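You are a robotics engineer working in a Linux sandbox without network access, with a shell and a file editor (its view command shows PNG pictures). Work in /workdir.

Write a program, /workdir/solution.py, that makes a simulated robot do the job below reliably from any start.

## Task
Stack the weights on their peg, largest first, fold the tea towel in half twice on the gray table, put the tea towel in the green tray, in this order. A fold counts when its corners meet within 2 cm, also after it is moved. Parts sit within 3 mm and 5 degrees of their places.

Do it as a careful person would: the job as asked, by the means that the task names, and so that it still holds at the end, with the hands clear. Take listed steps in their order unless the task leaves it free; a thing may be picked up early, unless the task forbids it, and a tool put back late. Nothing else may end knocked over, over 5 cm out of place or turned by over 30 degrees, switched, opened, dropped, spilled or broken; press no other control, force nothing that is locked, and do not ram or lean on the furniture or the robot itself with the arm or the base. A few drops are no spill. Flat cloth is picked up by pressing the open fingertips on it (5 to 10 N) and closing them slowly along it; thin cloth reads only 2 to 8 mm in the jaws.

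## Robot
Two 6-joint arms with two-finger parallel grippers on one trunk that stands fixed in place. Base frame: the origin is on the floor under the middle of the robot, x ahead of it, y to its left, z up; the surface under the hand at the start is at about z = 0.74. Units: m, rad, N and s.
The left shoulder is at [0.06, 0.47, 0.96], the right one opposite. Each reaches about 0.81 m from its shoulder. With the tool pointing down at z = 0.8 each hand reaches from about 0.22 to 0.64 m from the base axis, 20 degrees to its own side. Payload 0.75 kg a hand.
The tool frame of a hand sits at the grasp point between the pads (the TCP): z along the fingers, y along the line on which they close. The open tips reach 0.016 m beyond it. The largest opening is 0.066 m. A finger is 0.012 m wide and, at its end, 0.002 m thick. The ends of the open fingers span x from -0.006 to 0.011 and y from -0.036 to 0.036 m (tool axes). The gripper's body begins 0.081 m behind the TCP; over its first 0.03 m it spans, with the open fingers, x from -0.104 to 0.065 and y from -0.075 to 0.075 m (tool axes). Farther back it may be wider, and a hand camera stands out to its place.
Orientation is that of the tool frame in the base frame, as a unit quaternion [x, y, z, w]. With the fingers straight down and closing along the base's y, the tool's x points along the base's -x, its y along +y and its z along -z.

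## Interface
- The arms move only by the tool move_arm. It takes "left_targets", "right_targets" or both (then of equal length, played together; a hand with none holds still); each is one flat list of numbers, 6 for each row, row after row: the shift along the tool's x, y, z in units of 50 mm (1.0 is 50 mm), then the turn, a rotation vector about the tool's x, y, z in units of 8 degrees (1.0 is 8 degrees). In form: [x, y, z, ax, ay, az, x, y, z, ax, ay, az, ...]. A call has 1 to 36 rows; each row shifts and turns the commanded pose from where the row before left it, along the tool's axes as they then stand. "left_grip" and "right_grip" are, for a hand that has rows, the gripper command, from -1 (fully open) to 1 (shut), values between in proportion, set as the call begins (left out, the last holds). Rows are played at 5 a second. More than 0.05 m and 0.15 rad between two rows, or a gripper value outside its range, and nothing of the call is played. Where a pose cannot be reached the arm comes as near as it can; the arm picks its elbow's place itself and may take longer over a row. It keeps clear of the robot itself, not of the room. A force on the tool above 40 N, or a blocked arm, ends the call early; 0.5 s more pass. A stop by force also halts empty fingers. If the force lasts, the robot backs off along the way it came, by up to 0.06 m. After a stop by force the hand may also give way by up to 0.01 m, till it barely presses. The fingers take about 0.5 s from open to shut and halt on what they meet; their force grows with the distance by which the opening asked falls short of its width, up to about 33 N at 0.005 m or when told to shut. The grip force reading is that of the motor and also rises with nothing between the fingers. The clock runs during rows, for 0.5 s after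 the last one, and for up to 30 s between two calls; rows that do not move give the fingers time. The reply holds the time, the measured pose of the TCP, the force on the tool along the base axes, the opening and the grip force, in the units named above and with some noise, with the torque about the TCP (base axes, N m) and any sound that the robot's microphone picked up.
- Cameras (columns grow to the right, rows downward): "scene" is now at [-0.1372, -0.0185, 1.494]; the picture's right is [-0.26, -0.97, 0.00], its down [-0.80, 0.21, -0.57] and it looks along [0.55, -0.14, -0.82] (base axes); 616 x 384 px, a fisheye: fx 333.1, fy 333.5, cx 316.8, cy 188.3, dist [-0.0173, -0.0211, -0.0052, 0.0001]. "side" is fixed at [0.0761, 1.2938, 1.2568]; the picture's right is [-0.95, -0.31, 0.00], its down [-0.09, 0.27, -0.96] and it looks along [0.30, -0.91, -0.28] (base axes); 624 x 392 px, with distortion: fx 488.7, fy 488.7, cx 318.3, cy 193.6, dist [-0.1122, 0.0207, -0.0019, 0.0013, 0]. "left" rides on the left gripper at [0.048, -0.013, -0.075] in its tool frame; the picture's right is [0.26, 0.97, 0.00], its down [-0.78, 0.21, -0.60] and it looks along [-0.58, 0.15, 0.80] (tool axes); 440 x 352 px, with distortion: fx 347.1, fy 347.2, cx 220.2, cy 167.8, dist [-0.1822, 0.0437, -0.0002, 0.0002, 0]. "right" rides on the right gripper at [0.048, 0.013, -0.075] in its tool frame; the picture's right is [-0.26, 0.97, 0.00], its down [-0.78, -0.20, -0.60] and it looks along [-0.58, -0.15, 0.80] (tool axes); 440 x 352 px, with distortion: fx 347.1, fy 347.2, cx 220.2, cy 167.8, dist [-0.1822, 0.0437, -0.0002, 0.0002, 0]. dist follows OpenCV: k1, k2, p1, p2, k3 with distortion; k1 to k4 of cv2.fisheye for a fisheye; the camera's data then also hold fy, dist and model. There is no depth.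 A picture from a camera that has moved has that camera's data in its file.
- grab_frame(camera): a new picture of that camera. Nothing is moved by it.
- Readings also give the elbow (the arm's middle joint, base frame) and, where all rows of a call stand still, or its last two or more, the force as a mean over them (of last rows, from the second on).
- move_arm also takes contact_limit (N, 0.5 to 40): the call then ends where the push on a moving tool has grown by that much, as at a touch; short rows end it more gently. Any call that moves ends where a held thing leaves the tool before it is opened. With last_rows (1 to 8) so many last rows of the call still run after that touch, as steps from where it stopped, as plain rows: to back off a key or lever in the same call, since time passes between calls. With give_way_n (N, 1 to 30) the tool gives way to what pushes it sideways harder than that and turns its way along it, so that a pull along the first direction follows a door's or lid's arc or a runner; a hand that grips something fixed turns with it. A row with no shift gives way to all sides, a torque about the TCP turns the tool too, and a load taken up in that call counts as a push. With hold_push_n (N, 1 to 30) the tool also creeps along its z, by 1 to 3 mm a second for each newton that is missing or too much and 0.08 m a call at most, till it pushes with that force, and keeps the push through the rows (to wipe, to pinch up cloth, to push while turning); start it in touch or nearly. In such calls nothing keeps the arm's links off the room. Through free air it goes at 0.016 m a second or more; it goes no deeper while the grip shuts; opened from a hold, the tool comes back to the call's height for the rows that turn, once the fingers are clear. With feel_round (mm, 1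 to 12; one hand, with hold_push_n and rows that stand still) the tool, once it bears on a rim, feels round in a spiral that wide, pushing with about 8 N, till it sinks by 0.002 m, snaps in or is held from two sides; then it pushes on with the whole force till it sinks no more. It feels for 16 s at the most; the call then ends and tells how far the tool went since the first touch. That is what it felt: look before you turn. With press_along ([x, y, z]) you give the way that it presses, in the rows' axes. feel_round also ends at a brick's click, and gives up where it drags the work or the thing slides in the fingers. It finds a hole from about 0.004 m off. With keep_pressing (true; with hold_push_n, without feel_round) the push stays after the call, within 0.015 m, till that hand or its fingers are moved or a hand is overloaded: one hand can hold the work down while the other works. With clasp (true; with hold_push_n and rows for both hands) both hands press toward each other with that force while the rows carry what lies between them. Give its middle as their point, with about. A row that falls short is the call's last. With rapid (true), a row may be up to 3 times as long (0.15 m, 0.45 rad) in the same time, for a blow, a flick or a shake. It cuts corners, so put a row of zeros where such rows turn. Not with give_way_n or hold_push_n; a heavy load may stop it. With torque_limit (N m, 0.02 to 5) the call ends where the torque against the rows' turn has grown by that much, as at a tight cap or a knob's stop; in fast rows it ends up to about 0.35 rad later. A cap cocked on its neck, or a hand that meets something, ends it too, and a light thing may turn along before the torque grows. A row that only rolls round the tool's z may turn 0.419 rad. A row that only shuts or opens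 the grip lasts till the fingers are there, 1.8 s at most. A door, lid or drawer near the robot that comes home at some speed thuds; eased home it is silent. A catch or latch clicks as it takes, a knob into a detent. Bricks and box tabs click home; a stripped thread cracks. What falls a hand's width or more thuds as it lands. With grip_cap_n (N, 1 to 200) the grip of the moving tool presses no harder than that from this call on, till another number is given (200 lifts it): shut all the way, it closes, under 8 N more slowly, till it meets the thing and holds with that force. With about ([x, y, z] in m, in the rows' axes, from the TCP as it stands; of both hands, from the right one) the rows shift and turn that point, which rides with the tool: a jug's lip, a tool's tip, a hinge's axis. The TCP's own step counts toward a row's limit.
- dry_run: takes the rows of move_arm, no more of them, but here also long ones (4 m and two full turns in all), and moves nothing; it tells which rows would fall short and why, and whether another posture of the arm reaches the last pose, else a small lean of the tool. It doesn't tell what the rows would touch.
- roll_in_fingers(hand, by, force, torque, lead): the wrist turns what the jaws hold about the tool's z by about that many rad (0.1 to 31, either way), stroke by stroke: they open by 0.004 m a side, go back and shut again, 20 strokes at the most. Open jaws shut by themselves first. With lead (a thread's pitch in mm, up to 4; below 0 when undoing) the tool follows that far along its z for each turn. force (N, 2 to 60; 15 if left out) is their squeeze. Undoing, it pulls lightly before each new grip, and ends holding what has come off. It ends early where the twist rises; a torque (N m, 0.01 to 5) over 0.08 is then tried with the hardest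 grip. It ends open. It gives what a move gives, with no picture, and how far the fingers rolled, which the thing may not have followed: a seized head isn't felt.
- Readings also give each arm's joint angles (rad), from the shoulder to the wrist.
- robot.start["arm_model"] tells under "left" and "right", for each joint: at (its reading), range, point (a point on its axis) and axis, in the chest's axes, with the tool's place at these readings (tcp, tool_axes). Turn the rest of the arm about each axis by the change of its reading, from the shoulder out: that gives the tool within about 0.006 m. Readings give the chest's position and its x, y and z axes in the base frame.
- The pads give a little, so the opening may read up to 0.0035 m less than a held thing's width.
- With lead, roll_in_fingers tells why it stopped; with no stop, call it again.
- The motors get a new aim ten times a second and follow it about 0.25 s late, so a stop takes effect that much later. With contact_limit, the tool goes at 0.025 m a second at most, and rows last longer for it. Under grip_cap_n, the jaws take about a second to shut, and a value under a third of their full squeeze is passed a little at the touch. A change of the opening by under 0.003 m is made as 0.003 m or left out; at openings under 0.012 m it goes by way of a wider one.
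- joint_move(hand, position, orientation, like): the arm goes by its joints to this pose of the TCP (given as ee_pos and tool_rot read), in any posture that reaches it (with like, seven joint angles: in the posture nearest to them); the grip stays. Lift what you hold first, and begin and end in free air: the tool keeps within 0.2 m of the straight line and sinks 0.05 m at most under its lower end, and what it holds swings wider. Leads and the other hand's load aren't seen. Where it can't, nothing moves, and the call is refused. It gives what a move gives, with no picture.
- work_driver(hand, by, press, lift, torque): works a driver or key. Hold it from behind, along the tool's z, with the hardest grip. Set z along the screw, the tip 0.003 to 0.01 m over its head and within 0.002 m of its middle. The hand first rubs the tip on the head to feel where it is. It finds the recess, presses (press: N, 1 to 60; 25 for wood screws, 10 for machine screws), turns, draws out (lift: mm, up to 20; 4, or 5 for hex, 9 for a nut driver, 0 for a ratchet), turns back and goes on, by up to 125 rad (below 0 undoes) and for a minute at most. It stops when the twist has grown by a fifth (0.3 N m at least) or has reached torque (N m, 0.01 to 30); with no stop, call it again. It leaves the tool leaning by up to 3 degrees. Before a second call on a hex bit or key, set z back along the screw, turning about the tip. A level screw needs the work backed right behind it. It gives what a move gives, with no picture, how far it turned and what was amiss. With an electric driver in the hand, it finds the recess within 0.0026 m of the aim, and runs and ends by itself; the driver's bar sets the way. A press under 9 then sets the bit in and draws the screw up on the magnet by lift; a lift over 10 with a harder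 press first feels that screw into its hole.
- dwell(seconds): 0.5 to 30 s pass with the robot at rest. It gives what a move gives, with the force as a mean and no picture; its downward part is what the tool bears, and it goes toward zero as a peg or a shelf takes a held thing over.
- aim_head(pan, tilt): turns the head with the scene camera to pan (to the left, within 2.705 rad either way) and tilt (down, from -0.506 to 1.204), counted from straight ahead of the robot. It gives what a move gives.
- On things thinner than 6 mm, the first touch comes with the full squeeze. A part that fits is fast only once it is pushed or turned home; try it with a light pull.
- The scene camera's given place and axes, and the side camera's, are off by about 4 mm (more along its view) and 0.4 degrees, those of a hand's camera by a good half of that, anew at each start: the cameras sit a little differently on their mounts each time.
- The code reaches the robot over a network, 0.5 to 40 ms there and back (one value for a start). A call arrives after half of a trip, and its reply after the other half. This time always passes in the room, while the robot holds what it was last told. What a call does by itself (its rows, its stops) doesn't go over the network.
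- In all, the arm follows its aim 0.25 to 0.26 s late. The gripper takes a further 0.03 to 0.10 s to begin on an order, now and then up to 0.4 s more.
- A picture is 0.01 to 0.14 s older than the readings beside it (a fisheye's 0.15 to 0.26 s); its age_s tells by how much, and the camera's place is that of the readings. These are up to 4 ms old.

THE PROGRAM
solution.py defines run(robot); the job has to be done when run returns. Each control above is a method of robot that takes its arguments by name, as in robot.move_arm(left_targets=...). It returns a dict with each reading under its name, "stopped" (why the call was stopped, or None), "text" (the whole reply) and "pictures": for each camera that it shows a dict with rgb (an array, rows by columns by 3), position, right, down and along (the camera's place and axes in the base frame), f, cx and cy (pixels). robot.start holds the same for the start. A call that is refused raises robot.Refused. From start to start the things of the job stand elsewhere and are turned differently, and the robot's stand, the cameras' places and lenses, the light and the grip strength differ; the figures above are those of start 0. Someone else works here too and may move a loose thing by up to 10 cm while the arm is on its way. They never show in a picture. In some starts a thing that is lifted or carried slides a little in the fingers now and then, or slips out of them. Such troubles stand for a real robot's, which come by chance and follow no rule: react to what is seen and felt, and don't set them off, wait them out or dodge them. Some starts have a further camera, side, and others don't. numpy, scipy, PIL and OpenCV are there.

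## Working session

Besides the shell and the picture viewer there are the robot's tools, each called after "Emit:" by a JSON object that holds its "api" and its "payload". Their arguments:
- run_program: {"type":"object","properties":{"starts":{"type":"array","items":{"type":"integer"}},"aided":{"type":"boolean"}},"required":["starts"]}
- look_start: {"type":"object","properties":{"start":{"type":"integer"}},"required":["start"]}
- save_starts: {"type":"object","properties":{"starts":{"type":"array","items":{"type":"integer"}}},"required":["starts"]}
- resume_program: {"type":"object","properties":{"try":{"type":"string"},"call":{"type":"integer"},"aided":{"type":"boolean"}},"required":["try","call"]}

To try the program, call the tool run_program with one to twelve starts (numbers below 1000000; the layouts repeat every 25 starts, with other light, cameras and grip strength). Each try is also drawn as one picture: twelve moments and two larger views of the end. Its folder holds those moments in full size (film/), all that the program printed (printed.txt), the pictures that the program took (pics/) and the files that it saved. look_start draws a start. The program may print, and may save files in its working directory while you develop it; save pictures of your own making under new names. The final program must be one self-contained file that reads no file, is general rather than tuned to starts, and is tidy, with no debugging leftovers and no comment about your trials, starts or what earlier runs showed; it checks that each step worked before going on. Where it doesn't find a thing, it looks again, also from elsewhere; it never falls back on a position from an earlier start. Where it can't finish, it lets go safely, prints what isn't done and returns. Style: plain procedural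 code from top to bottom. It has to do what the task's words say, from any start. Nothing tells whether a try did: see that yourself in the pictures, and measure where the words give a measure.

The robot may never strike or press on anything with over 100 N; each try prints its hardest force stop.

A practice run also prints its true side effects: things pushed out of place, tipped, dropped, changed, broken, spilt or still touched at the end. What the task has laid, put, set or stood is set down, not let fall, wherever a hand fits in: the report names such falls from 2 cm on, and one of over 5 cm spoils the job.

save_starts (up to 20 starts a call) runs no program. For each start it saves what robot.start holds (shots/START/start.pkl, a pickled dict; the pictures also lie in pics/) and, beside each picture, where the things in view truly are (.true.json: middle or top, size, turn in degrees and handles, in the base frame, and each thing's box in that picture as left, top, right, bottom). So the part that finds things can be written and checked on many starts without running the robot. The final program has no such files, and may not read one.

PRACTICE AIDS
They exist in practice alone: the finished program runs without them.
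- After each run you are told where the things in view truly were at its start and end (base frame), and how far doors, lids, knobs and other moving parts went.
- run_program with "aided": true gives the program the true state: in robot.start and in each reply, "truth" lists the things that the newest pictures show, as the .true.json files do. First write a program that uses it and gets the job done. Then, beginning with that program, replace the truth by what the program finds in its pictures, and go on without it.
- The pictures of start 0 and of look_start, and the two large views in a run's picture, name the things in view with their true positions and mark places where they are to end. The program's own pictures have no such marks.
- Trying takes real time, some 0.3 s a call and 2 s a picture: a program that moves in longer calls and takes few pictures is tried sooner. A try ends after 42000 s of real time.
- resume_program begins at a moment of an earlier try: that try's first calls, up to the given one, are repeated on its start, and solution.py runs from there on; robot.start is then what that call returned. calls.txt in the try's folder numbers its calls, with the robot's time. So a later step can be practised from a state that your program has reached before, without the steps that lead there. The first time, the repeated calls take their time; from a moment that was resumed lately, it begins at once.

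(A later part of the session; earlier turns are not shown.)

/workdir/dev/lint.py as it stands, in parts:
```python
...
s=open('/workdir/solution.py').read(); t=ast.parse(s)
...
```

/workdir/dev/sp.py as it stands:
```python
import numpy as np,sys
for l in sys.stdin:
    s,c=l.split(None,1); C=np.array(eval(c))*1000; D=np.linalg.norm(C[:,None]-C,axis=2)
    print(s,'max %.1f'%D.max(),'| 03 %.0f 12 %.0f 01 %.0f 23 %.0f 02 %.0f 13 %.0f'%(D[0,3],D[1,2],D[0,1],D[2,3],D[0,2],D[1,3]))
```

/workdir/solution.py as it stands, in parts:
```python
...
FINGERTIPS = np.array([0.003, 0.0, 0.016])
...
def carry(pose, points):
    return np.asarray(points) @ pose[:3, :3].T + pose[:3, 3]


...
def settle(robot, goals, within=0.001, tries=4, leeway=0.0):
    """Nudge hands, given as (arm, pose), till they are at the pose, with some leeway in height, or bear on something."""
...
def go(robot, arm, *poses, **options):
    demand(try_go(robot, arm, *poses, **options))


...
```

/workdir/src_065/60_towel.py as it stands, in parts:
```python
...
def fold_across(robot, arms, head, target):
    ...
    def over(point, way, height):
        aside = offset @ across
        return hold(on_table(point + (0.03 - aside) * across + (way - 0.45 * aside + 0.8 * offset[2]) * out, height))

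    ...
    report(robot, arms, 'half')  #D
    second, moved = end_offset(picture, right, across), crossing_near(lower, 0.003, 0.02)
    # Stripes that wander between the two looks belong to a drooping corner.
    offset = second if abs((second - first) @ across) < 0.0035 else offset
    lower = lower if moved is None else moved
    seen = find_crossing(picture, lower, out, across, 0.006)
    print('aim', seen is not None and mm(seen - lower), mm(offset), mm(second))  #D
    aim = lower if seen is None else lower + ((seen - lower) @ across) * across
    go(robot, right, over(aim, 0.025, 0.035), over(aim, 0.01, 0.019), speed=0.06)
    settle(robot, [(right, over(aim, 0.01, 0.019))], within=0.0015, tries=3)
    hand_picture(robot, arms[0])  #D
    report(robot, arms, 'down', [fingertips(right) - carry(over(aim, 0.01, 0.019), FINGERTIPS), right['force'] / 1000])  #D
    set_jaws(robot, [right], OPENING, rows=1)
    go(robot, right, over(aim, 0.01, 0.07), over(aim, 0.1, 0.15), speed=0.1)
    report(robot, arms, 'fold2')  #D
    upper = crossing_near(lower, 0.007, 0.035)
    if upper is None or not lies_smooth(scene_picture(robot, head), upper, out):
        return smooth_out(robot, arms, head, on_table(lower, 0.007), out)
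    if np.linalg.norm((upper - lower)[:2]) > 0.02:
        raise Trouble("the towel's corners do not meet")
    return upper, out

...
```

```bash
cd /workdir && python3 - <<'E'
p='src/60_towel.py'; s=open(p).read()
def sub(a,b,n=1):
    global s
    assert s.count(a)==n,(a,s.count(a)); s=s.replace(a,b)
sub("(0.03 - aside) * across","(0.0315 - aside) * across")
sub("""    go(robot, right, over(aim, 0.025, 0.035), over(aim, 0.01, 0.019), speed=0.06)
    settle(robot, [(right, over(aim, 0.01, 0.019))], within=0.0015, tries=3)""","""    go(robot, right, over(aim, 0.027, 0.035), over(aim, 0.012, 0.019), speed=0.06)
    settle(robot, [(right, over(aim, 0.012, 0.019))], within=0.0015, tries=3)""")
sub("carry(over(aim, 0.01, 0.019), FINGERTIPS)","carry(over(aim, 0.012, 0.019), FINGERTIPS)")
sub("over(aim, 0.01, 0.07)","over(aim, 0.012, 0.07)")
open(p,'w').write(s)
E
python3 dev/build.py final && python3 dev/lint.py; diff solution.py final_065.py; cp solution.py final_069.py; cp -r src src_069
```

```text
unused set()
fit_solid unused {'share'}
prints 2 maxlen 129
1491c1491
<         return hold(on_table(point + (0.0315 - aside) * across + (way - 0.45 * aside + 0.8 * offset[2]) * out, height))
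---
>         return hold(on_table(point + (0.03 - aside) * across + (way - 0.45 * aside + 0.8 * offset[2]) * out, height))
1517,1518c1517,1518
<     go(robot, right, over(aim, 0.027, 0.035), over(aim, 0.012, 0.019), speed=0.06)
<     settle(robot, [(right, over(aim, 0.012, 0.019))], within=0.0015, tries=3)
---
>     go(robot, right, over(aim, 0.025, 0.035), over(aim, 0.01, 0.019), speed=0.06)
>     settle(robot, [(right, over(aim, 0.01, 0.019))], within=0.0015, tries=3)
1520c1520
<     go(robot, right, over(aim, 0.012, 0.07), over(aim, 0.1, 0.15), speed=0.1)
---
>     go(robot, right, over(aim, 0.01, 0.07), over(aim, 0.1, 0.15), speed=0.1)
```

Emit:
{"api": "run_program", "payload": {"starts": [280,281,282,283,284,285,286,287,288,289,290,291], "aided": false}}

```text
start 280: the program ran to its end; ended at 492 s after 346 calls; force stops 0; side effects: none; picture: runs/069_start280/film.png
truly, at the start (base frame, m): peg stand middle [0.636, 0.272, 0.795], turned -80.0 degrees; blue pattern weight middle [0.335, 0.278, 0.753], turned -98.0 degrees; orange pattern weight middle [0.522, 0.19, 0.754], turned 65.0 degrees; purple pattern weight middle [0.47, 0.297, 0.756], turned 167.0 degrees; yellow pattern weight middle [0.568, 0.359, 0.756], turned -22.0 degrees; red pattern weight middle [0.376, 0.19, 0.752], turned -35.0 degrees; tea towel middle [0.521, -0.053, 0.741], its own corners [[0.359, 0.177, 0.741], [0.361, -0.267, 0.741], [0.677, -0.276, 0.742], [0.675, 0.167, 0.741]], 100% lying open; gray table top [0.682, -0.23, 0.74], turned 90.0 degrees; linen tray top [0.599, -0.489, 0.744], turned -84.0 degrees
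truly, at the end (base frame, m): peg stand middle [0.636, 0.272, 0.795], turned -80.0 degrees; blue pattern weight middle [0.635, 0.273, 0.768], turned 30.0 degrees; orange pattern weight middle [0.636, 0.272, 0.782], turned 103.0 degrees; purple pattern weight middle [0.636, 0.272, 0.796], turned -171.0 degrees; yellow pattern weight middle [0.635, 0.273, 0.81], turned -41.0 degrees; red pattern weight middle [0.635, 0.273, 0.824], turned 11.0 degrees; tea towel middle [0.601, -0.483, 0.749], its own corners [[0.517, -0.377, 0.745], [0.522, -0.385, 0.749], [0.511, -0.389, 0.751], [0.516, -0.391, 0.745]], 26% lying open; gray table top [0.682, -0.23, 0.74], turned 90.0 degrees; linen tray top [0.599, -0.489, 0.744], turned -84.0 degrees
The weights are stacked and the folded tea towel lies in the tray.

start 281: the program ran to its end; ended at 440 s after 308 calls; force stops 0; side effects: none; picture: runs/069_start281/film.png
truly, at the start (base frame, m): peg stand middle [0.615, 0.306, 0.792], turned -143.0 degrees; blue pattern weight middle [0.395, 0.423, 0.756], turned 66.0 degrees; orange pattern weight middle [0.461, 0.315, 0.756], turned -173.0 degrees; purple pattern weight middle [0.288, 0.399, 0.754], turned 76.0 degrees; yellow pattern weight middle [0.573, 0.448, 0.756], turned -101.0 degrees; red pattern weight middle [0.506, 0.416, 0.756], turned -159.0 degrees; tea towel middle [0.471, 0.047, 0.741], its own corners [[0.309, 0.277, 0.741], [0.312, -0.166, 0.741], [0.627, -0.176, 0.742], [0.625, 0.268, 0.741]], 100% lying open; gray table top [0.632, -0.13, 0.74], turned 90.0 degrees; linen tray top [0.578, -0.355, 0.744], turned -108.0 degrees; weights board middle [0.444, 0.391, 0.744], turned 91.0 degrees
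truly, at the end (base frame, m): peg stand middle [0.58, 0.328, 0.795], turned -144.0 degrees; blue pattern weight middle [0.58, 0.328, 0.768], turned 59.0 degrees; orange pattern weight middle [0.58, 0.328, 0.782], turned -167.0 degrees; purple pattern weight middle [0.58, 0.328, 0.796], turned -153.0 degrees; yellow pattern weight middle [0.58, 0.329, 0.81], turned -118.0 degrees; red pattern weight middle [0.579, 0.328, 0.824], turned -151.0 degrees; tea towel middle [0.588, -0.358, 0.748], its own corners [[0.521, -0.24, 0.745], [0.527, -0.247, 0.749], [0.521, -0.247, 0.751], [0.519, -0.256, 0.745]], 26% lying open; gray table top [0.632, -0.13, 0.74], turned 90.0 degrees; linen tray top [0.578, -0.355, 0.744], turned -108.0 degrees; weights board middle [0.444, 0.391, 0.744], turned 91.0 degrees
The weights are stacked and the folded tea towel lies in the tray.

start 282: the program ran to its end; ended at 425 s after 299 calls; force stops 0; side effects: none; picture: runs/069_start282/film.png
truly, at the start (base frame, m): peg stand middle [0.614, 0.397, 0.793], turned 98.0 degrees; blue pattern weight middle [0.425, 0.473, 0.756], turned -80.0 degrees; orange pattern weight middle [0.384, 0.398, 0.756], turned 10.0 degrees; purple pattern weight middle [0.352, 0.486, 0.756], turned -63.0 degrees; yellow pattern weight middle [0.485, 0.329, 0.752], turned 12.0 degrees; red pattern weight middle [0.546, 0.526, 0.756], turned 92.0 degrees; tea towel middle [0.471, 0.097, 0.741], its own corners [[0.309, 0.327, 0.741], [0.311, -0.116, 0.741], [0.627, -0.126, 0.742], [0.625, 0.318, 0.741]], 100% lying open; gray table top [0.632, -0.08, 0.74], turned 90.0 degrees; linen tray top [0.494, -0.308, 0.744], turned -109.0 degrees; weights board middle [0.446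, 0.438, 0.744], turned 92.0 degrees
truly, at the end (base frame, m): peg stand middle [0.574, 0.398, 0.795], turned 99.0 degrees; blue pattern weight middle [0.575, 0.398, 0.768], turned -87.0 degrees; orange pattern weight middle [0.575, 0.398, 0.782], turned 15.0 degrees; purple pattern weight middle [0.575, 0.398, 0.796], turned -115.0 degrees; yellow pattern weight middle [0.575, 0.398, 0.81], turned -89.0 degrees; red pattern weight middle [0.575, 0.398, 0.824], turned 77.0 degrees; tea towel middle [0.492, -0.303, 0.749], its own corners [[0.426, -0.184, 0.745], [0.433, -0.193, 0.749], [0.426, -0.193, 0.751], [0.423, -0.198, 0.745]], 26% lying open; gray table top [0.632, -0.08, 0.74], turned 90.0 degrees; linen tray top [0.494, -0.308, 0.744], turned -109.0 degrees; weights board middle [0.446, 0.438, 0.744], turned 92.0 degrees
The weights are stacked and the folded tea towel lies in the tray.

start 283: the program ran to its end; ended at 464 s after 320 calls; force stops 0; side effects: none; picture: runs/069_start283/film.png
truly, at the start (base frame, m): peg stand middle [0.597, 0.278, 0.792], turned -97.0 degrees; blue pattern weight middle [0.297, 0.421, 0.755], turned 11.0 degrees; orange pattern weight middle [0.418, 0.283, 0.753], turned -77.0 degrees; purple pattern weight middle [0.289, 0.319, 0.753], turned -33.0 degrees; yellow pattern weight middle [0.443, 0.368, 0.756], turned 48.0 degrees; red pattern weight middle [0.541, 0.384, 0.756], turned -114.0 degrees; tea towel middle [0.471, 0.047, 0.741], its own corners [[0.309, 0.277, 0.741], [0.311, -0.167, 0.741], [0.627, -0.176, 0.742], [0.625, 0.267, 0.741]], 100% lying open; gray table top [0.632, -0.13, 0.74], turned 90.0 degrees; linen tray top [0.594, -0.374, 0.744], turned -68.0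 degrees; weights board middle [0.452, 0.395, 0.744], turned 90.0 degrees
truly, at the end (base frame, m): peg stand middle [0.593, 0.319, 0.795], turned -97.0 degrees; blue pattern weight middle [0.592, 0.319, 0.768], turned 144.0 degrees; orange pattern weight middle [0.592, 0.32, 0.782], turned -31.0 degrees; purple pattern weight middle [0.593, 0.319, 0.796], turned 119.0 degrees; yellow pattern weight middle [0.592, 0.32, 0.81], turned 47.0 degrees; red pattern weight middle [0.592, 0.32, 0.824], turned -121.0 degrees; tea towel middle [0.611, -0.373, 0.75], its own corners [[0.507, -0.287, 0.746], [0.521, -0.292, 0.749], [0.514, -0.287, 0.751], [0.508, -0.295, 0.745]], 26% lying open; gray table top [0.632, -0.13, 0.74], turned 90.0 degrees; linen tray top [0.594, -0.374, 0.744], turned -68.0 degrees; weights board middle [0.452, 0.395, 0.744], turned 90.0 degrees
The weights are stacked and the folded tea towel lies in the tray.

start 284: the program ran to its end; ended at 456 s after 317 calls; force stops 0; side effects: none; picture: runs/069_start284/film.png
truly, at the start (base frame, m): peg stand middle [0.317, 0.406, 0.795], turned -172.0 degrees; blue pattern weight middle [0.456, 0.31, 0.756], turned -177.0 degrees; orange pattern weight middle [0.614, 0.393, 0.753], turned 12.0 degrees; purple pattern weight middle [0.338, 0.278, 0.756], turned -174.0 degrees; yellow pattern weight middle [0.613, 0.316, 0.753], turned -90.0 degrees; red pattern weight middle [0.427, 0.252, 0.756], turned -97.0 degrees; tea towel middle [0.479, -0.013, 0.741], its own corners [[0.314, 0.214, 0.741], [0.323, -0.228, 0.741], [0.638, -0.233, 0.742], [0.63, 0.21, 0.741]], 100% lying open; gray table top [0.632, -0.18, 0.74], turned 90.0 degrees; linen tray top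 [0.591, -0.407, 0.744], turned -66.0 degrees; weights board middle [0.452, 0.345, 0.744], turned 90.0 degrees
truly, at the end (base frame, m): peg stand middle [0.316, 0.405, 0.795], turned -172.0 degrees; blue pattern weight middle [0.316, 0.404, 0.768], turned -106.0 degrees; orange pattern weight middle [0.317, 0.405, 0.782], turned -87.0 degrees; purple pattern weight middle [0.315, 0.405, 0.796], turned -147.0 degrees; yellow pattern weight middle [0.315, 0.405, 0.81], turned -136.0 degrees; red pattern weight middle [0.316, 0.404, 0.824], turned -82.0 degrees; tea towel middle [0.61, -0.414, 0.749], its own corners [[0.501, -0.336, 0.745], [0.505, -0.347, 0.749], [0.498, -0.341, 0.751], [0.505, -0.354, 0.745]], 27% lying open; gray table top [0.632, -0.18, 0.74], turned 90.0 degrees; linen tray top [0.591, -0.407, 0.744], turned -66.0 degrees; weights board middle [0.452, 0.345, 0.744], turned 90.0 degrees
The weights are stacked and the folded tea towel lies in the tray.

start 285: the program ran to its end; ended at 446 s after 302 calls; force stops 0; side effects: none; picture: runs/069_start285/film.png
truly, at the start (base frame, m): peg stand middle [0.617, 0.24, 0.792], turned -57.0 degrees; blue pattern weight middle [0.453, 0.34, 0.756], turned 21.0 degrees; orange pattern weight middle [0.441, 0.24, 0.754], turned 91.0 degrees; purple pattern weight middle [0.294, 0.302, 0.754], turned 67.0 degrees; yellow pattern weight middle [0.615, 0.379, 0.752], turned -8.0 degrees; red pattern weight middle [0.538, 0.448, 0.753], turned -175.0 degrees; tea towel middle [0.471, -0.003, 0.741], its own corners [[0.309, 0.227, 0.741], [0.312, -0.216, 0.741], [0.627, -0.226, 0.742], [0.625, 0.218, 0.741]], 100% lying open; gray table top [0.632, -0.18, 0.74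], turned 90.0 degrees; linen tray top [0.613, -0.431, 0.744], turned -102.0 degrees
truly, at the end (base frame, m): peg stand middle [0.593, 0.275, 0.795], turned -63.0 degrees; blue pattern weight middle [0.592, 0.274, 0.768], turned 19.0 degrees; orange pattern weight middle [0.593, 0.274, 0.782], turned -18.0 degrees; purple pattern weight middle [0.592, 0.275, 0.796], turned -140.0 degrees; yellow pattern weight middle [0.592, 0.275, 0.81], turned -24.0 degrees; red pattern weight middle [0.592, 0.275, 0.824], turned -119.0 degrees; tea towel middle [0.625, -0.428, 0.748], its own corners [[0.584, -0.297, 0.746], [0.586, -0.308, 0.748], [0.578, -0.307, 0.751], [0.585, -0.31, 0.745]], 26% lying open; gray table top [0.632, -0.18, 0.74], turned 90.0 degrees; linen tray top [0.613, -0.431, 0.744], turned -102.0 degrees; weights board middle [0.451, 0.343, 0.744], turned 92.0 degrees
The weights are stacked and the folded tea towel lies in the tray.

start 286: the program ran to its end; ended at 455 s after 324 calls; force stops 0; side effects: none; picture: runs/069_start286/film.png
truly, at the start (base frame, m): peg stand middle [0.39, 0.308, 0.795], turned -174.0 degrees; blue pattern weight middle [0.549, 0.372, 0.756], turned 79.0 degrees; orange pattern weight middle [0.292, 0.282, 0.753], turned 88.0 degrees; purple pattern weight middle [0.522, 0.444, 0.756], turned 96.0 degrees; yellow pattern weight middle [0.381, 0.467, 0.756], turned 126.0 degrees; red pattern weight middle [0.452, 0.431, 0.756], turned 19.0 degrees; tea towel middle [0.421, 0.047, 0.741], its own corners [[0.259, 0.277, 0.741], [0.261, -0.167, 0.741], [0.577, -0.176, 0.742], [0.575, 0.267, 0.741]], 100% lying open; gray table top [0.582, -0.13, 0.74], turned 90.0 degrees; linen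 tray top [0.44, -0.371, 0.744], turned -74.0 degrees; weights board middle [0.402, 0.395, 0.744], turned 90.0 degrees; green tray middle [0.44, -0.371, 0.755], turned -74.0 degrees
truly, at the end (base frame, m): peg stand middle [0.391, 0.336, 0.795], turned -176.0 degrees; blue pattern weight middle [0.391, 0.336, 0.768], turned 77.0 degrees; orange pattern weight middle [0.392, 0.335, 0.782], turned 122.0 degrees; purple pattern weight middle [0.392, 0.336, 0.796], turned 86.0 degrees; yellow pattern weight middle [0.391, 0.336, 0.81], turned 87.0 degrees; red pattern weight middle [0.391, 0.336, 0.824], turned 3.0 degrees; tea towel middle [0.446, -0.365, 0.748], its own corners [[0.356, -0.261, 0.745], [0.361, -0.273, 0.749], [0.356, -0.271, 0.751], [0.358, -0.278, 0.745]], 27% lying open; gray table top [0.582, -0.13, 0.74], turned 90.0 degrees; linen tray top [0.44, -0.371, 0.744], turned -74.0 degrees; weights board middle [0.402, 0.395, 0.744], turned 90.0 degrees; green tray middle [0.44, -0.371, 0.755], turned -74.0 degrees
The weights are stacked and the folded tea towel lies in the tray.

start 287: the program ran to its end; ended at 477 s after 314 calls; force stops 0; side effects: none; picture: runs/069_start287/film.png
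truly, at the start (base frame, m): peg stand middle [0.652, 0.342, 0.793], turned 28.0 degrees; blue pattern weight middle [0.345, 0.386, 0.756], turned -30.0 degrees; orange pattern weight middle [0.475, 0.317, 0.756], turned -153.0 degrees; purple pattern weight middle [0.536, 0.41, 0.756], turned -98.0 degrees; yellow pattern weight middle [0.332, 0.3, 0.755], turned -79.0 degrees; red pattern weight middle [0.411, 0.282, 0.752], turned 14.0 degrees; tea towel middle [0.521, 0.047, 0.741], its own corners [[0.359, 0.277, 0.741], [0.362, -0.166, 0.741], [0.677, -0.175, 0.742], [0.675, 0.268, 0.741]], 100% lying open; gray table top [0.682, -0.13, 0.74], turned 90.0 degrees; linen tray top [0.616, -0.373, 0.744], turned -103.0 degrees; weights board middle [0.483, 0.393, 0.744], turned 92.0 degrees
truly, at the end (base frame, m): peg stand middle [0.616, 0.342, 0.795], turned 27.0 degrees; blue pattern weight middle [0.615, 0.341, 0.768], turned -70.0 degrees; orange pattern weight middle [0.615, 0.341, 0.782], turned -145.0 degrees; purple pattern weight middle [0.616, 0.341, 0.796], turned -85.0 degrees; yellow pattern weight middle [0.615, 0.341, 0.81], turned 63.0 degrees; red pattern weight middle [0.615, 0.341, 0.824], turned 72.0 degrees; tea towel middle [0.612, -0.374, 0.749], its own corners [[0.536, -0.259, 0.745], [0.542, -0.271, 0.749], [0.532, -0.27, 0.751], [0.537, -0.277, 0.745]], 26% lying open; gray table top [0.682, -0.13, 0.74], turned 90.0 degrees; linen tray top [0.616, -0.373, 0.744], turned -103.0 degrees; weights board middle [0.483, 0.393, 0.744], turned 92.0 degrees
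The weights are stacked and the folded tea towel lies in the tray.

start 288: the program ran to its end; ended at 483 s after 342 calls; force stops 0; side effects: none; picture: runs/069_start288/film.png
truly, at the start (base frame, m): peg stand middle [0.38, 0.297, 0.795], turned -177.0 degrees; blue pattern weight middle [0.484, 0.282, 0.756], turned -167.0 degrees; orange pattern weight middle [0.391, 0.135, 0.755], turned 71.0 degrees; purple pattern weight middle [0.299, 0.328, 0.756], turned 85.0 degrees; yellow pattern weight middle [0.292, 0.262, 0.756], turned -17.0 degrees; red pattern weight middle [0.565, 0.159, 0.754], turned -138.0 degrees; tea towel middle [0.421, -0.103, 0.741], its own corners [[0.259, 0.127, 0.741], [0.262, -0.316, 0.741], [0.577, -0.326, 0.742], [0.575, 0.118, 0.741]], 100% lying open; gray table top [0.582, -0.28, 0.74], turned 90.0 degrees; linen tray top [0.484, -0.544, 0.744], turned -67.0 degrees; weights board middle [0.413, 0.234, 0.744], turned 87.0 degrees
truly, at the end (base frame, m): peg stand middle [0.381, 0.294, 0.795], turned -177.0 degrees; blue pattern weight middle [0.381, 0.293, 0.768], turned 171.0 degrees; orange pattern weight middle [0.381, 0.293, 0.782], turned 106.0 degrees; purple pattern weight middle [0.38, 0.294, 0.796], turned -49.0 degrees; yellow pattern weight middle [0.38, 0.294, 0.81], turned -65.0 degrees; red pattern weight middle [0.381, 0.293, 0.824], turned -134.0 degrees; tea towel middle [0.488, -0.54, 0.748], its own corners [[0.39, -0.446, 0.745], [0.396, -0.455, 0.749], [0.391, -0.455, 0.751], [0.391, -0.461, 0.745]], 27% lying open; gray table top [0.582, -0.28, 0.74], turned 90.0 degrees; linen tray top [0.484, -0.544, 0.744], turned -67.0 degrees; green tray middle [0.484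, -0.544, 0.755], turned -67.0 degrees
The weights are stacked and the folded tea towel lies in the tray.

start 289: the program ran to its end; ended at 460 s after 319 calls; force stops 0; side effects: none; picture: runs/069_start289/film.png
truly, at the start (base frame, m): peg stand middle [0.629, 0.263, 0.793], turned -1.0 degrees; blue pattern weight middle [0.313, 0.407, 0.755], turned -5.0 degrees; orange pattern weight middle [0.522, 0.408, 0.756], turned -117.0 degrees; purple pattern weight middle [0.415, 0.356, 0.756], turned -51.0 degrees; yellow pattern weight middle [0.476, 0.285, 0.756], turned -121.0 degrees; red pattern weight middle [0.619, 0.444, 0.753], turned -106.0 degrees; tea towel middle [0.471, -0.003, 0.741], its own corners [[0.309, 0.227, 0.741], [0.311, -0.217, 0.741], [0.627, -0.226, 0.742], [0.625, 0.217, 0.741]], 100% lying open; gray table top [0.632, -0.18, 0.74], turned 90.0 degrees; linen tray top [0.606, -0.42, 0.744], turned -65.0 degrees; weights board middle [0.468, 0.346, 0.744], turned 90.0 degrees
truly, at the end (base frame, m): peg stand middle [0.597, 0.286, 0.795], turned 1.0 degrees; blue pattern weight middle [0.597, 0.285, 0.768], turned -139.0 degrees; orange pattern weight middle [0.598, 0.286, 0.782], turned -128.0 degrees; purple pattern weight middle [0.597, 0.286, 0.796], turned -54.0 degrees; yellow pattern weight middle [0.597, 0.286, 0.81], turned -116.0 degrees; red pattern weight middle [0.598, 0.285, 0.824], turned 169.0 degrees; tea towel middle [0.624, -0.422, 0.749], its own corners [[0.519, -0.341, 0.745], [0.525, -0.345, 0.749], [0.514, -0.344, 0.751], [0.523, -0.357, 0.745]], 26% lying open; gray table top [0.632, -0.18, 0.74], turned 90.0 degrees; linen tray top [0.606, -0.42, 0.744], turned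 -65.0 degrees
The weights are stacked and the folded tea towel lies in the tray.

start 290: the program ran to its end; ended at 468 s after 329 calls; force stops 0; side effects: none; picture: runs/069_start290/film.png
truly, at the start (base frame, m): peg stand middle [0.54, 0.232, 0.793], turned 91.0 degrees; blue pattern weight middle [0.32, 0.391, 0.756], turned 89.0 degrees; orange pattern weight middle [0.369, 0.316, 0.756], turned 165.0 degrees; purple pattern weight middle [0.29, 0.321, 0.756], turned 108.0 degrees; yellow pattern weight middle [0.407, 0.428, 0.756], turned -141.0 degrees; red pattern weight middle [0.301, 0.257, 0.756], turned 171.0 degrees; tea towel middle [0.421, -0.003, 0.741], its own corners [[0.259, 0.227, 0.741], [0.261, -0.217, 0.741], [0.577, -0.226, 0.742], [0.575, 0.217, 0.741]], 100% lying open; gray table top [0.582, -0.18, 0.74], turned 90.0 degrees; linen tray top [0.437, -0.404, 0.744], turned -102.0 degrees; weights board middle [0.419, 0.344, 0.744], turned 89.0 degrees; green tray middle [0.437, -0.404, 0.755], turned -102.0 degrees
truly, at the end (base frame, m): peg stand middle [0.542, 0.273, 0.795], turned 92.0 degrees; blue pattern weight middle [0.542, 0.273, 0.768], turned 24.0 degrees; orange pattern weight middle [0.542, 0.272, 0.782], turned 170.0 degrees; purple pattern weight middle [0.542, 0.273, 0.796], turned -168.0 degrees; yellow pattern weight middle [0.542, 0.273, 0.81], turned -156.0 degrees; red pattern weight middle [0.542, 0.272, 0.824], turned -168.0 degrees; tea towel middle [0.44, -0.399, 0.749], its own corners [[0.38, -0.276, 0.745], [0.385, -0.287, 0.749], [0.375, -0.285, 0.751], [0.38, -0.29, 0.745]], 26% lying open; gray table top [0.582, -0.18, 0.74], turned 90.0 degrees; linen tray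 top [0.437, -0.404, 0.744], turned -102.0 degrees; green tray middle [0.437, -0.404, 0.755], turned -102.0 degrees; weights board middle [0.419, 0.344, 0.744], turned 89.0 degrees
The weights are stacked and the folded tea towel lies in the tray.

start 291: the program ran to its end; ended at 467 s after 326 calls; force stops 0; side effects: none; picture: runs/069_start291/film.png
truly, at the start (base frame, m): peg stand middle [0.615, 0.343, 0.793], turned 163.0 degrees; blue pattern weight middle [0.293, 0.385, 0.754], turned 150.0 degrees; orange pattern weight middle [0.488, 0.294, 0.756], turned 99.0 degrees; purple pattern weight middle [0.285, 0.233, 0.747], turned 142.0 degrees; yellow pattern weight middle [0.381, 0.373, 0.756], turned -18.0 degrees; red pattern weight middle [0.499, 0.365, 0.756], turned 148.0 degrees; tea towel middle [0.471, -0.003, 0.741], its own corners [[0.309, 0.227, 0.741], [0.312, -0.216, 0.741], [0.627, -0.226, 0.742], [0.625, 0.218, 0.741]], 100% lying open; gray table top [0.632, -0.18, 0.74], turned 90.0 degrees; linen tray top [0.599, -0.422, 0.744], turned -93.0 degrees; weights board middle [0.452, 0.345, 0.744], turned 90.0 degrees
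truly, at the end (base frame, m): peg stand middle [0.579, 0.34, 0.795], turned 162.0 degrees; blue pattern weight middle [0.579, 0.339, 0.768], turned -61.0 degrees; orange pattern weight middle [0.578, 0.339, 0.782], turned 132.0 degrees; purple pattern weight middle [0.58, 0.339, 0.796], turned 122.0 degrees; yellow pattern weight middle [0.579, 0.339, 0.81], turned 0.0 degrees; red pattern weight middle [0.579, 0.34, 0.824], turned 148.0 degrees; tea towel middle [0.608, -0.426, 0.748], its own corners [[0.542, -0.307, 0.745], [0.547, -0.315, 0.749], [0.537, -0.317, 0.751], [0.542, -0.32, 0.745]], 26% lying open; gray table top [0.632, -0.18, 0.74], turned 90.0 degrees; linen tray top [0.599, -0.422, 0.744], turned -93.0 degrees
The weights are stacked and the folded tea towel lies in the tray.
```

```bash
cd /workdir && cat > dev/end069.txt <<'E'
280 [[0.517, -0.377, 0.745], [0.522, -0.385, 0.749], [0.511, -0.389, 0.751], [0.516, -0.391, 0.745]]
281 [[0.521, -0.24, 0.745], [0.527, -0.247, 0.749], [0.521, -0.247, 0.751], [0.519, -0.256, 0.745]]
282 [[0.426, -0.184, 0.745], [0.433, -0.193, 0.749], [0.426, -0.193, 0.751], [0.423, -0.198, 0.745]]
283 [[0.507, -0.287, 0.746], [0.521, -0.292, 0.749], [0.514, -0.287, 0.751], [0.508, -0.295, 0.745]]
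284 [[0.501, -0.336, 0.745], [0.505, -0.347, 0.749], [0.498, -0.341, 0.751], [0.505, -0.354, 0.745]]
285 [[0.584, -0.297, 0.746], [0.586, -0.308, 0.748], [0.578, -0.307, 0.751], [0.585, -0.31, 0.745]]
286 [[0.356, -0.261, 0.745], [0.361, -0.273, 0.749], [0.356, -0.271, 0.751], [0.358, -0.278, 0.745]]
287 [[0.536, -0.259, 0.745], [0.542, -0.271, 0.749], [0.532, -0.27, 0.751], [0.537, -0.277, 0.745]]
288 [[0.39, -0.446, 0.745], [0.396, -0.455, 0.749], [0.391, -0.455, 0.751], [0.391, -0.461, 0.745]]
289 [[0.519, -0.341, 0.745], [0.525, -0.345, 0.749], [0.514, -0.344, 0.751], [0.523, -0.357, 0.745]]
290 [[0.38, -0.276, 0.745], [0.385, -0.287, 0.749], [0.375, -0.285, 0.751], [0.38, -0.29, 0.745]]
291 [[0.542, -0.307, 0.745], [0.547, -0.315, 0.749], [0.537, -0.317, 0.751], [0.542, -0.32, 0.745]]
E
python3 dev/sp.py < dev/end069.txt; ls runs/069_start280/film
python3 - <<'E'
from PIL import Image
import glob
W=Image.new('RGB',(4*462,3*288))
for k,s in enumerate(range(280,292)):
    f=sorted(glob.glob(f'/workdir/runs/069_start{s}/pics/*_scene.png'))[-1]
    W.paste(Image.open(f).convert('RGB').resize((462,288),Image.LANCZOS),(462*(k%4),288*(k//4)))
W.save('/workdir/view/end069.png')
E
```

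```text
280 max 14.7 | 03 14 12 12 01 10 23 8 02 15 13 9
281 max 16.1 | 03 16 12 6 01 10 23 11 02 9 13 13
282 max 14.3 | 03 14 12 7 01 12 23 8 02 11 13 12
283 max 15.2 | 03 8 12 9 01 15 23 12 02 9 13 14
284 max 18.4 | 03 18 12 9 01 12 23 16 02 8 13 8
285 max 13.1 | 03 13 12 9 01 11 23 10 02 13 13 4
286 max 17.1 | 03 17 12 6 01 14 23 9 02 12 13 7
287 max 18.0 | 03 18 12 10 01 14 23 10 02 13 13 9
288 max 15.0 | 03 15 12 5 01 12 23 8 02 11 13 9
289 max 16.9 | 03 16 12 11 01 8 23 17 02 8 13 13
290 max 14.0 | 03 14 12 10 01 13 23 9 02 12 13 7
291 max 13.0 | 03 13 12 10 01 10 23 8 02 13 13 8
00_0s.png
01_36s.png
02_48s.png
03_89s.png
04_134s.png
05_190s.png
06_239s.png
07_331s.png
08_421s.png
09_455s.png
10_479s.png
11_492s.png
```

View /workdir/view/end069.png

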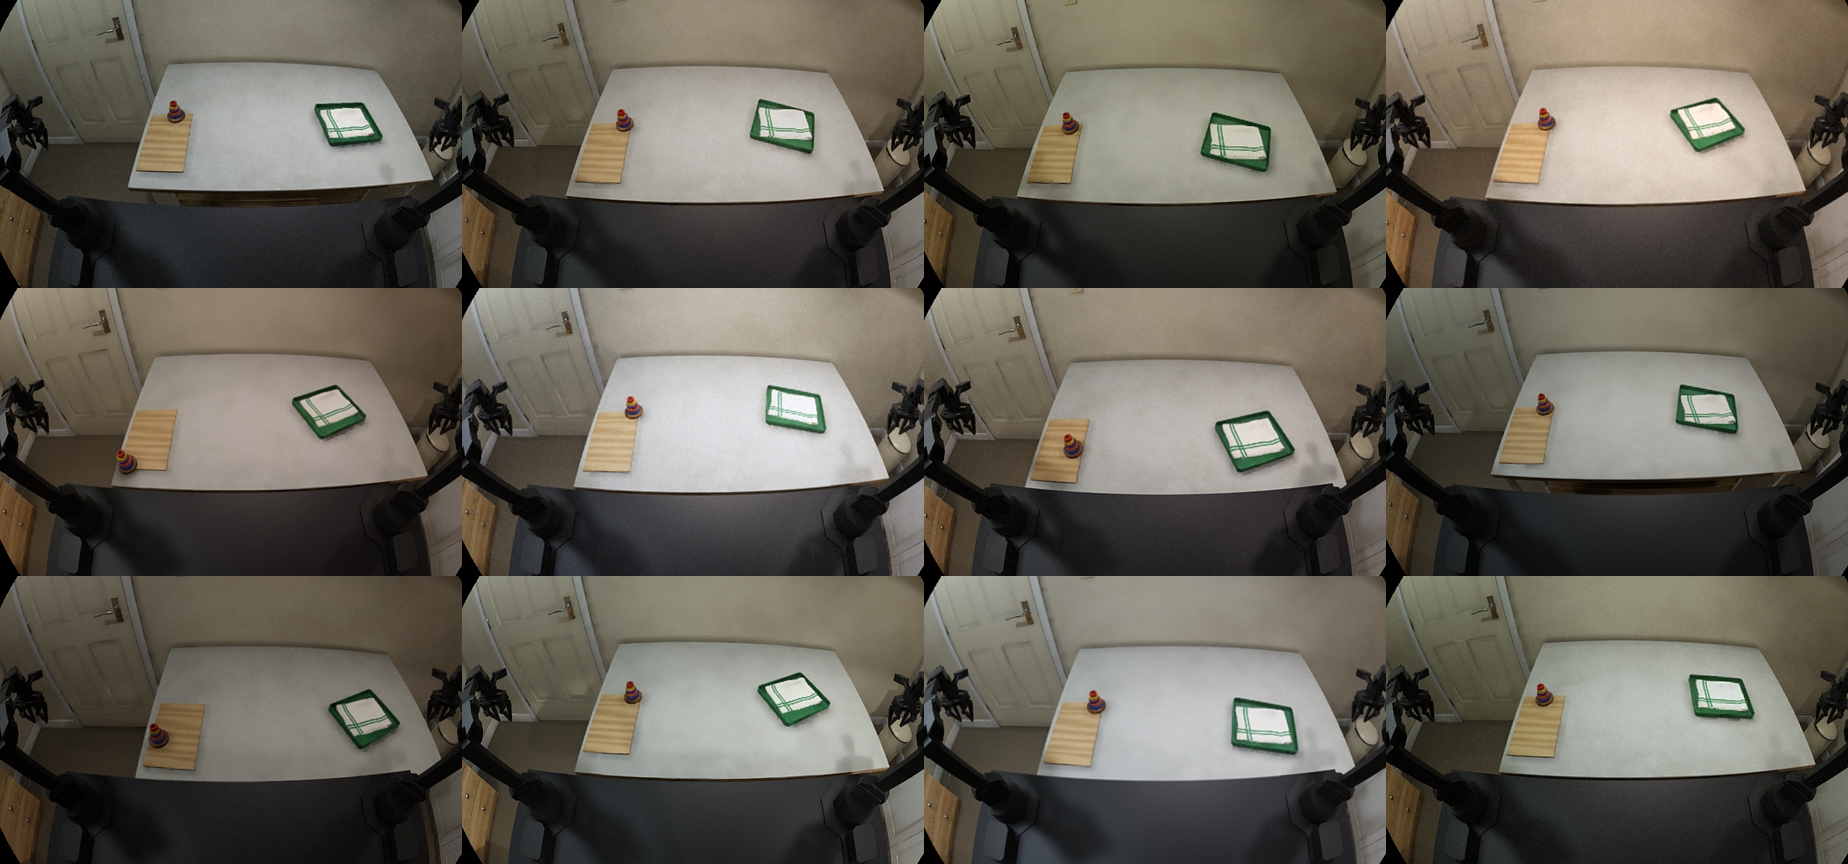

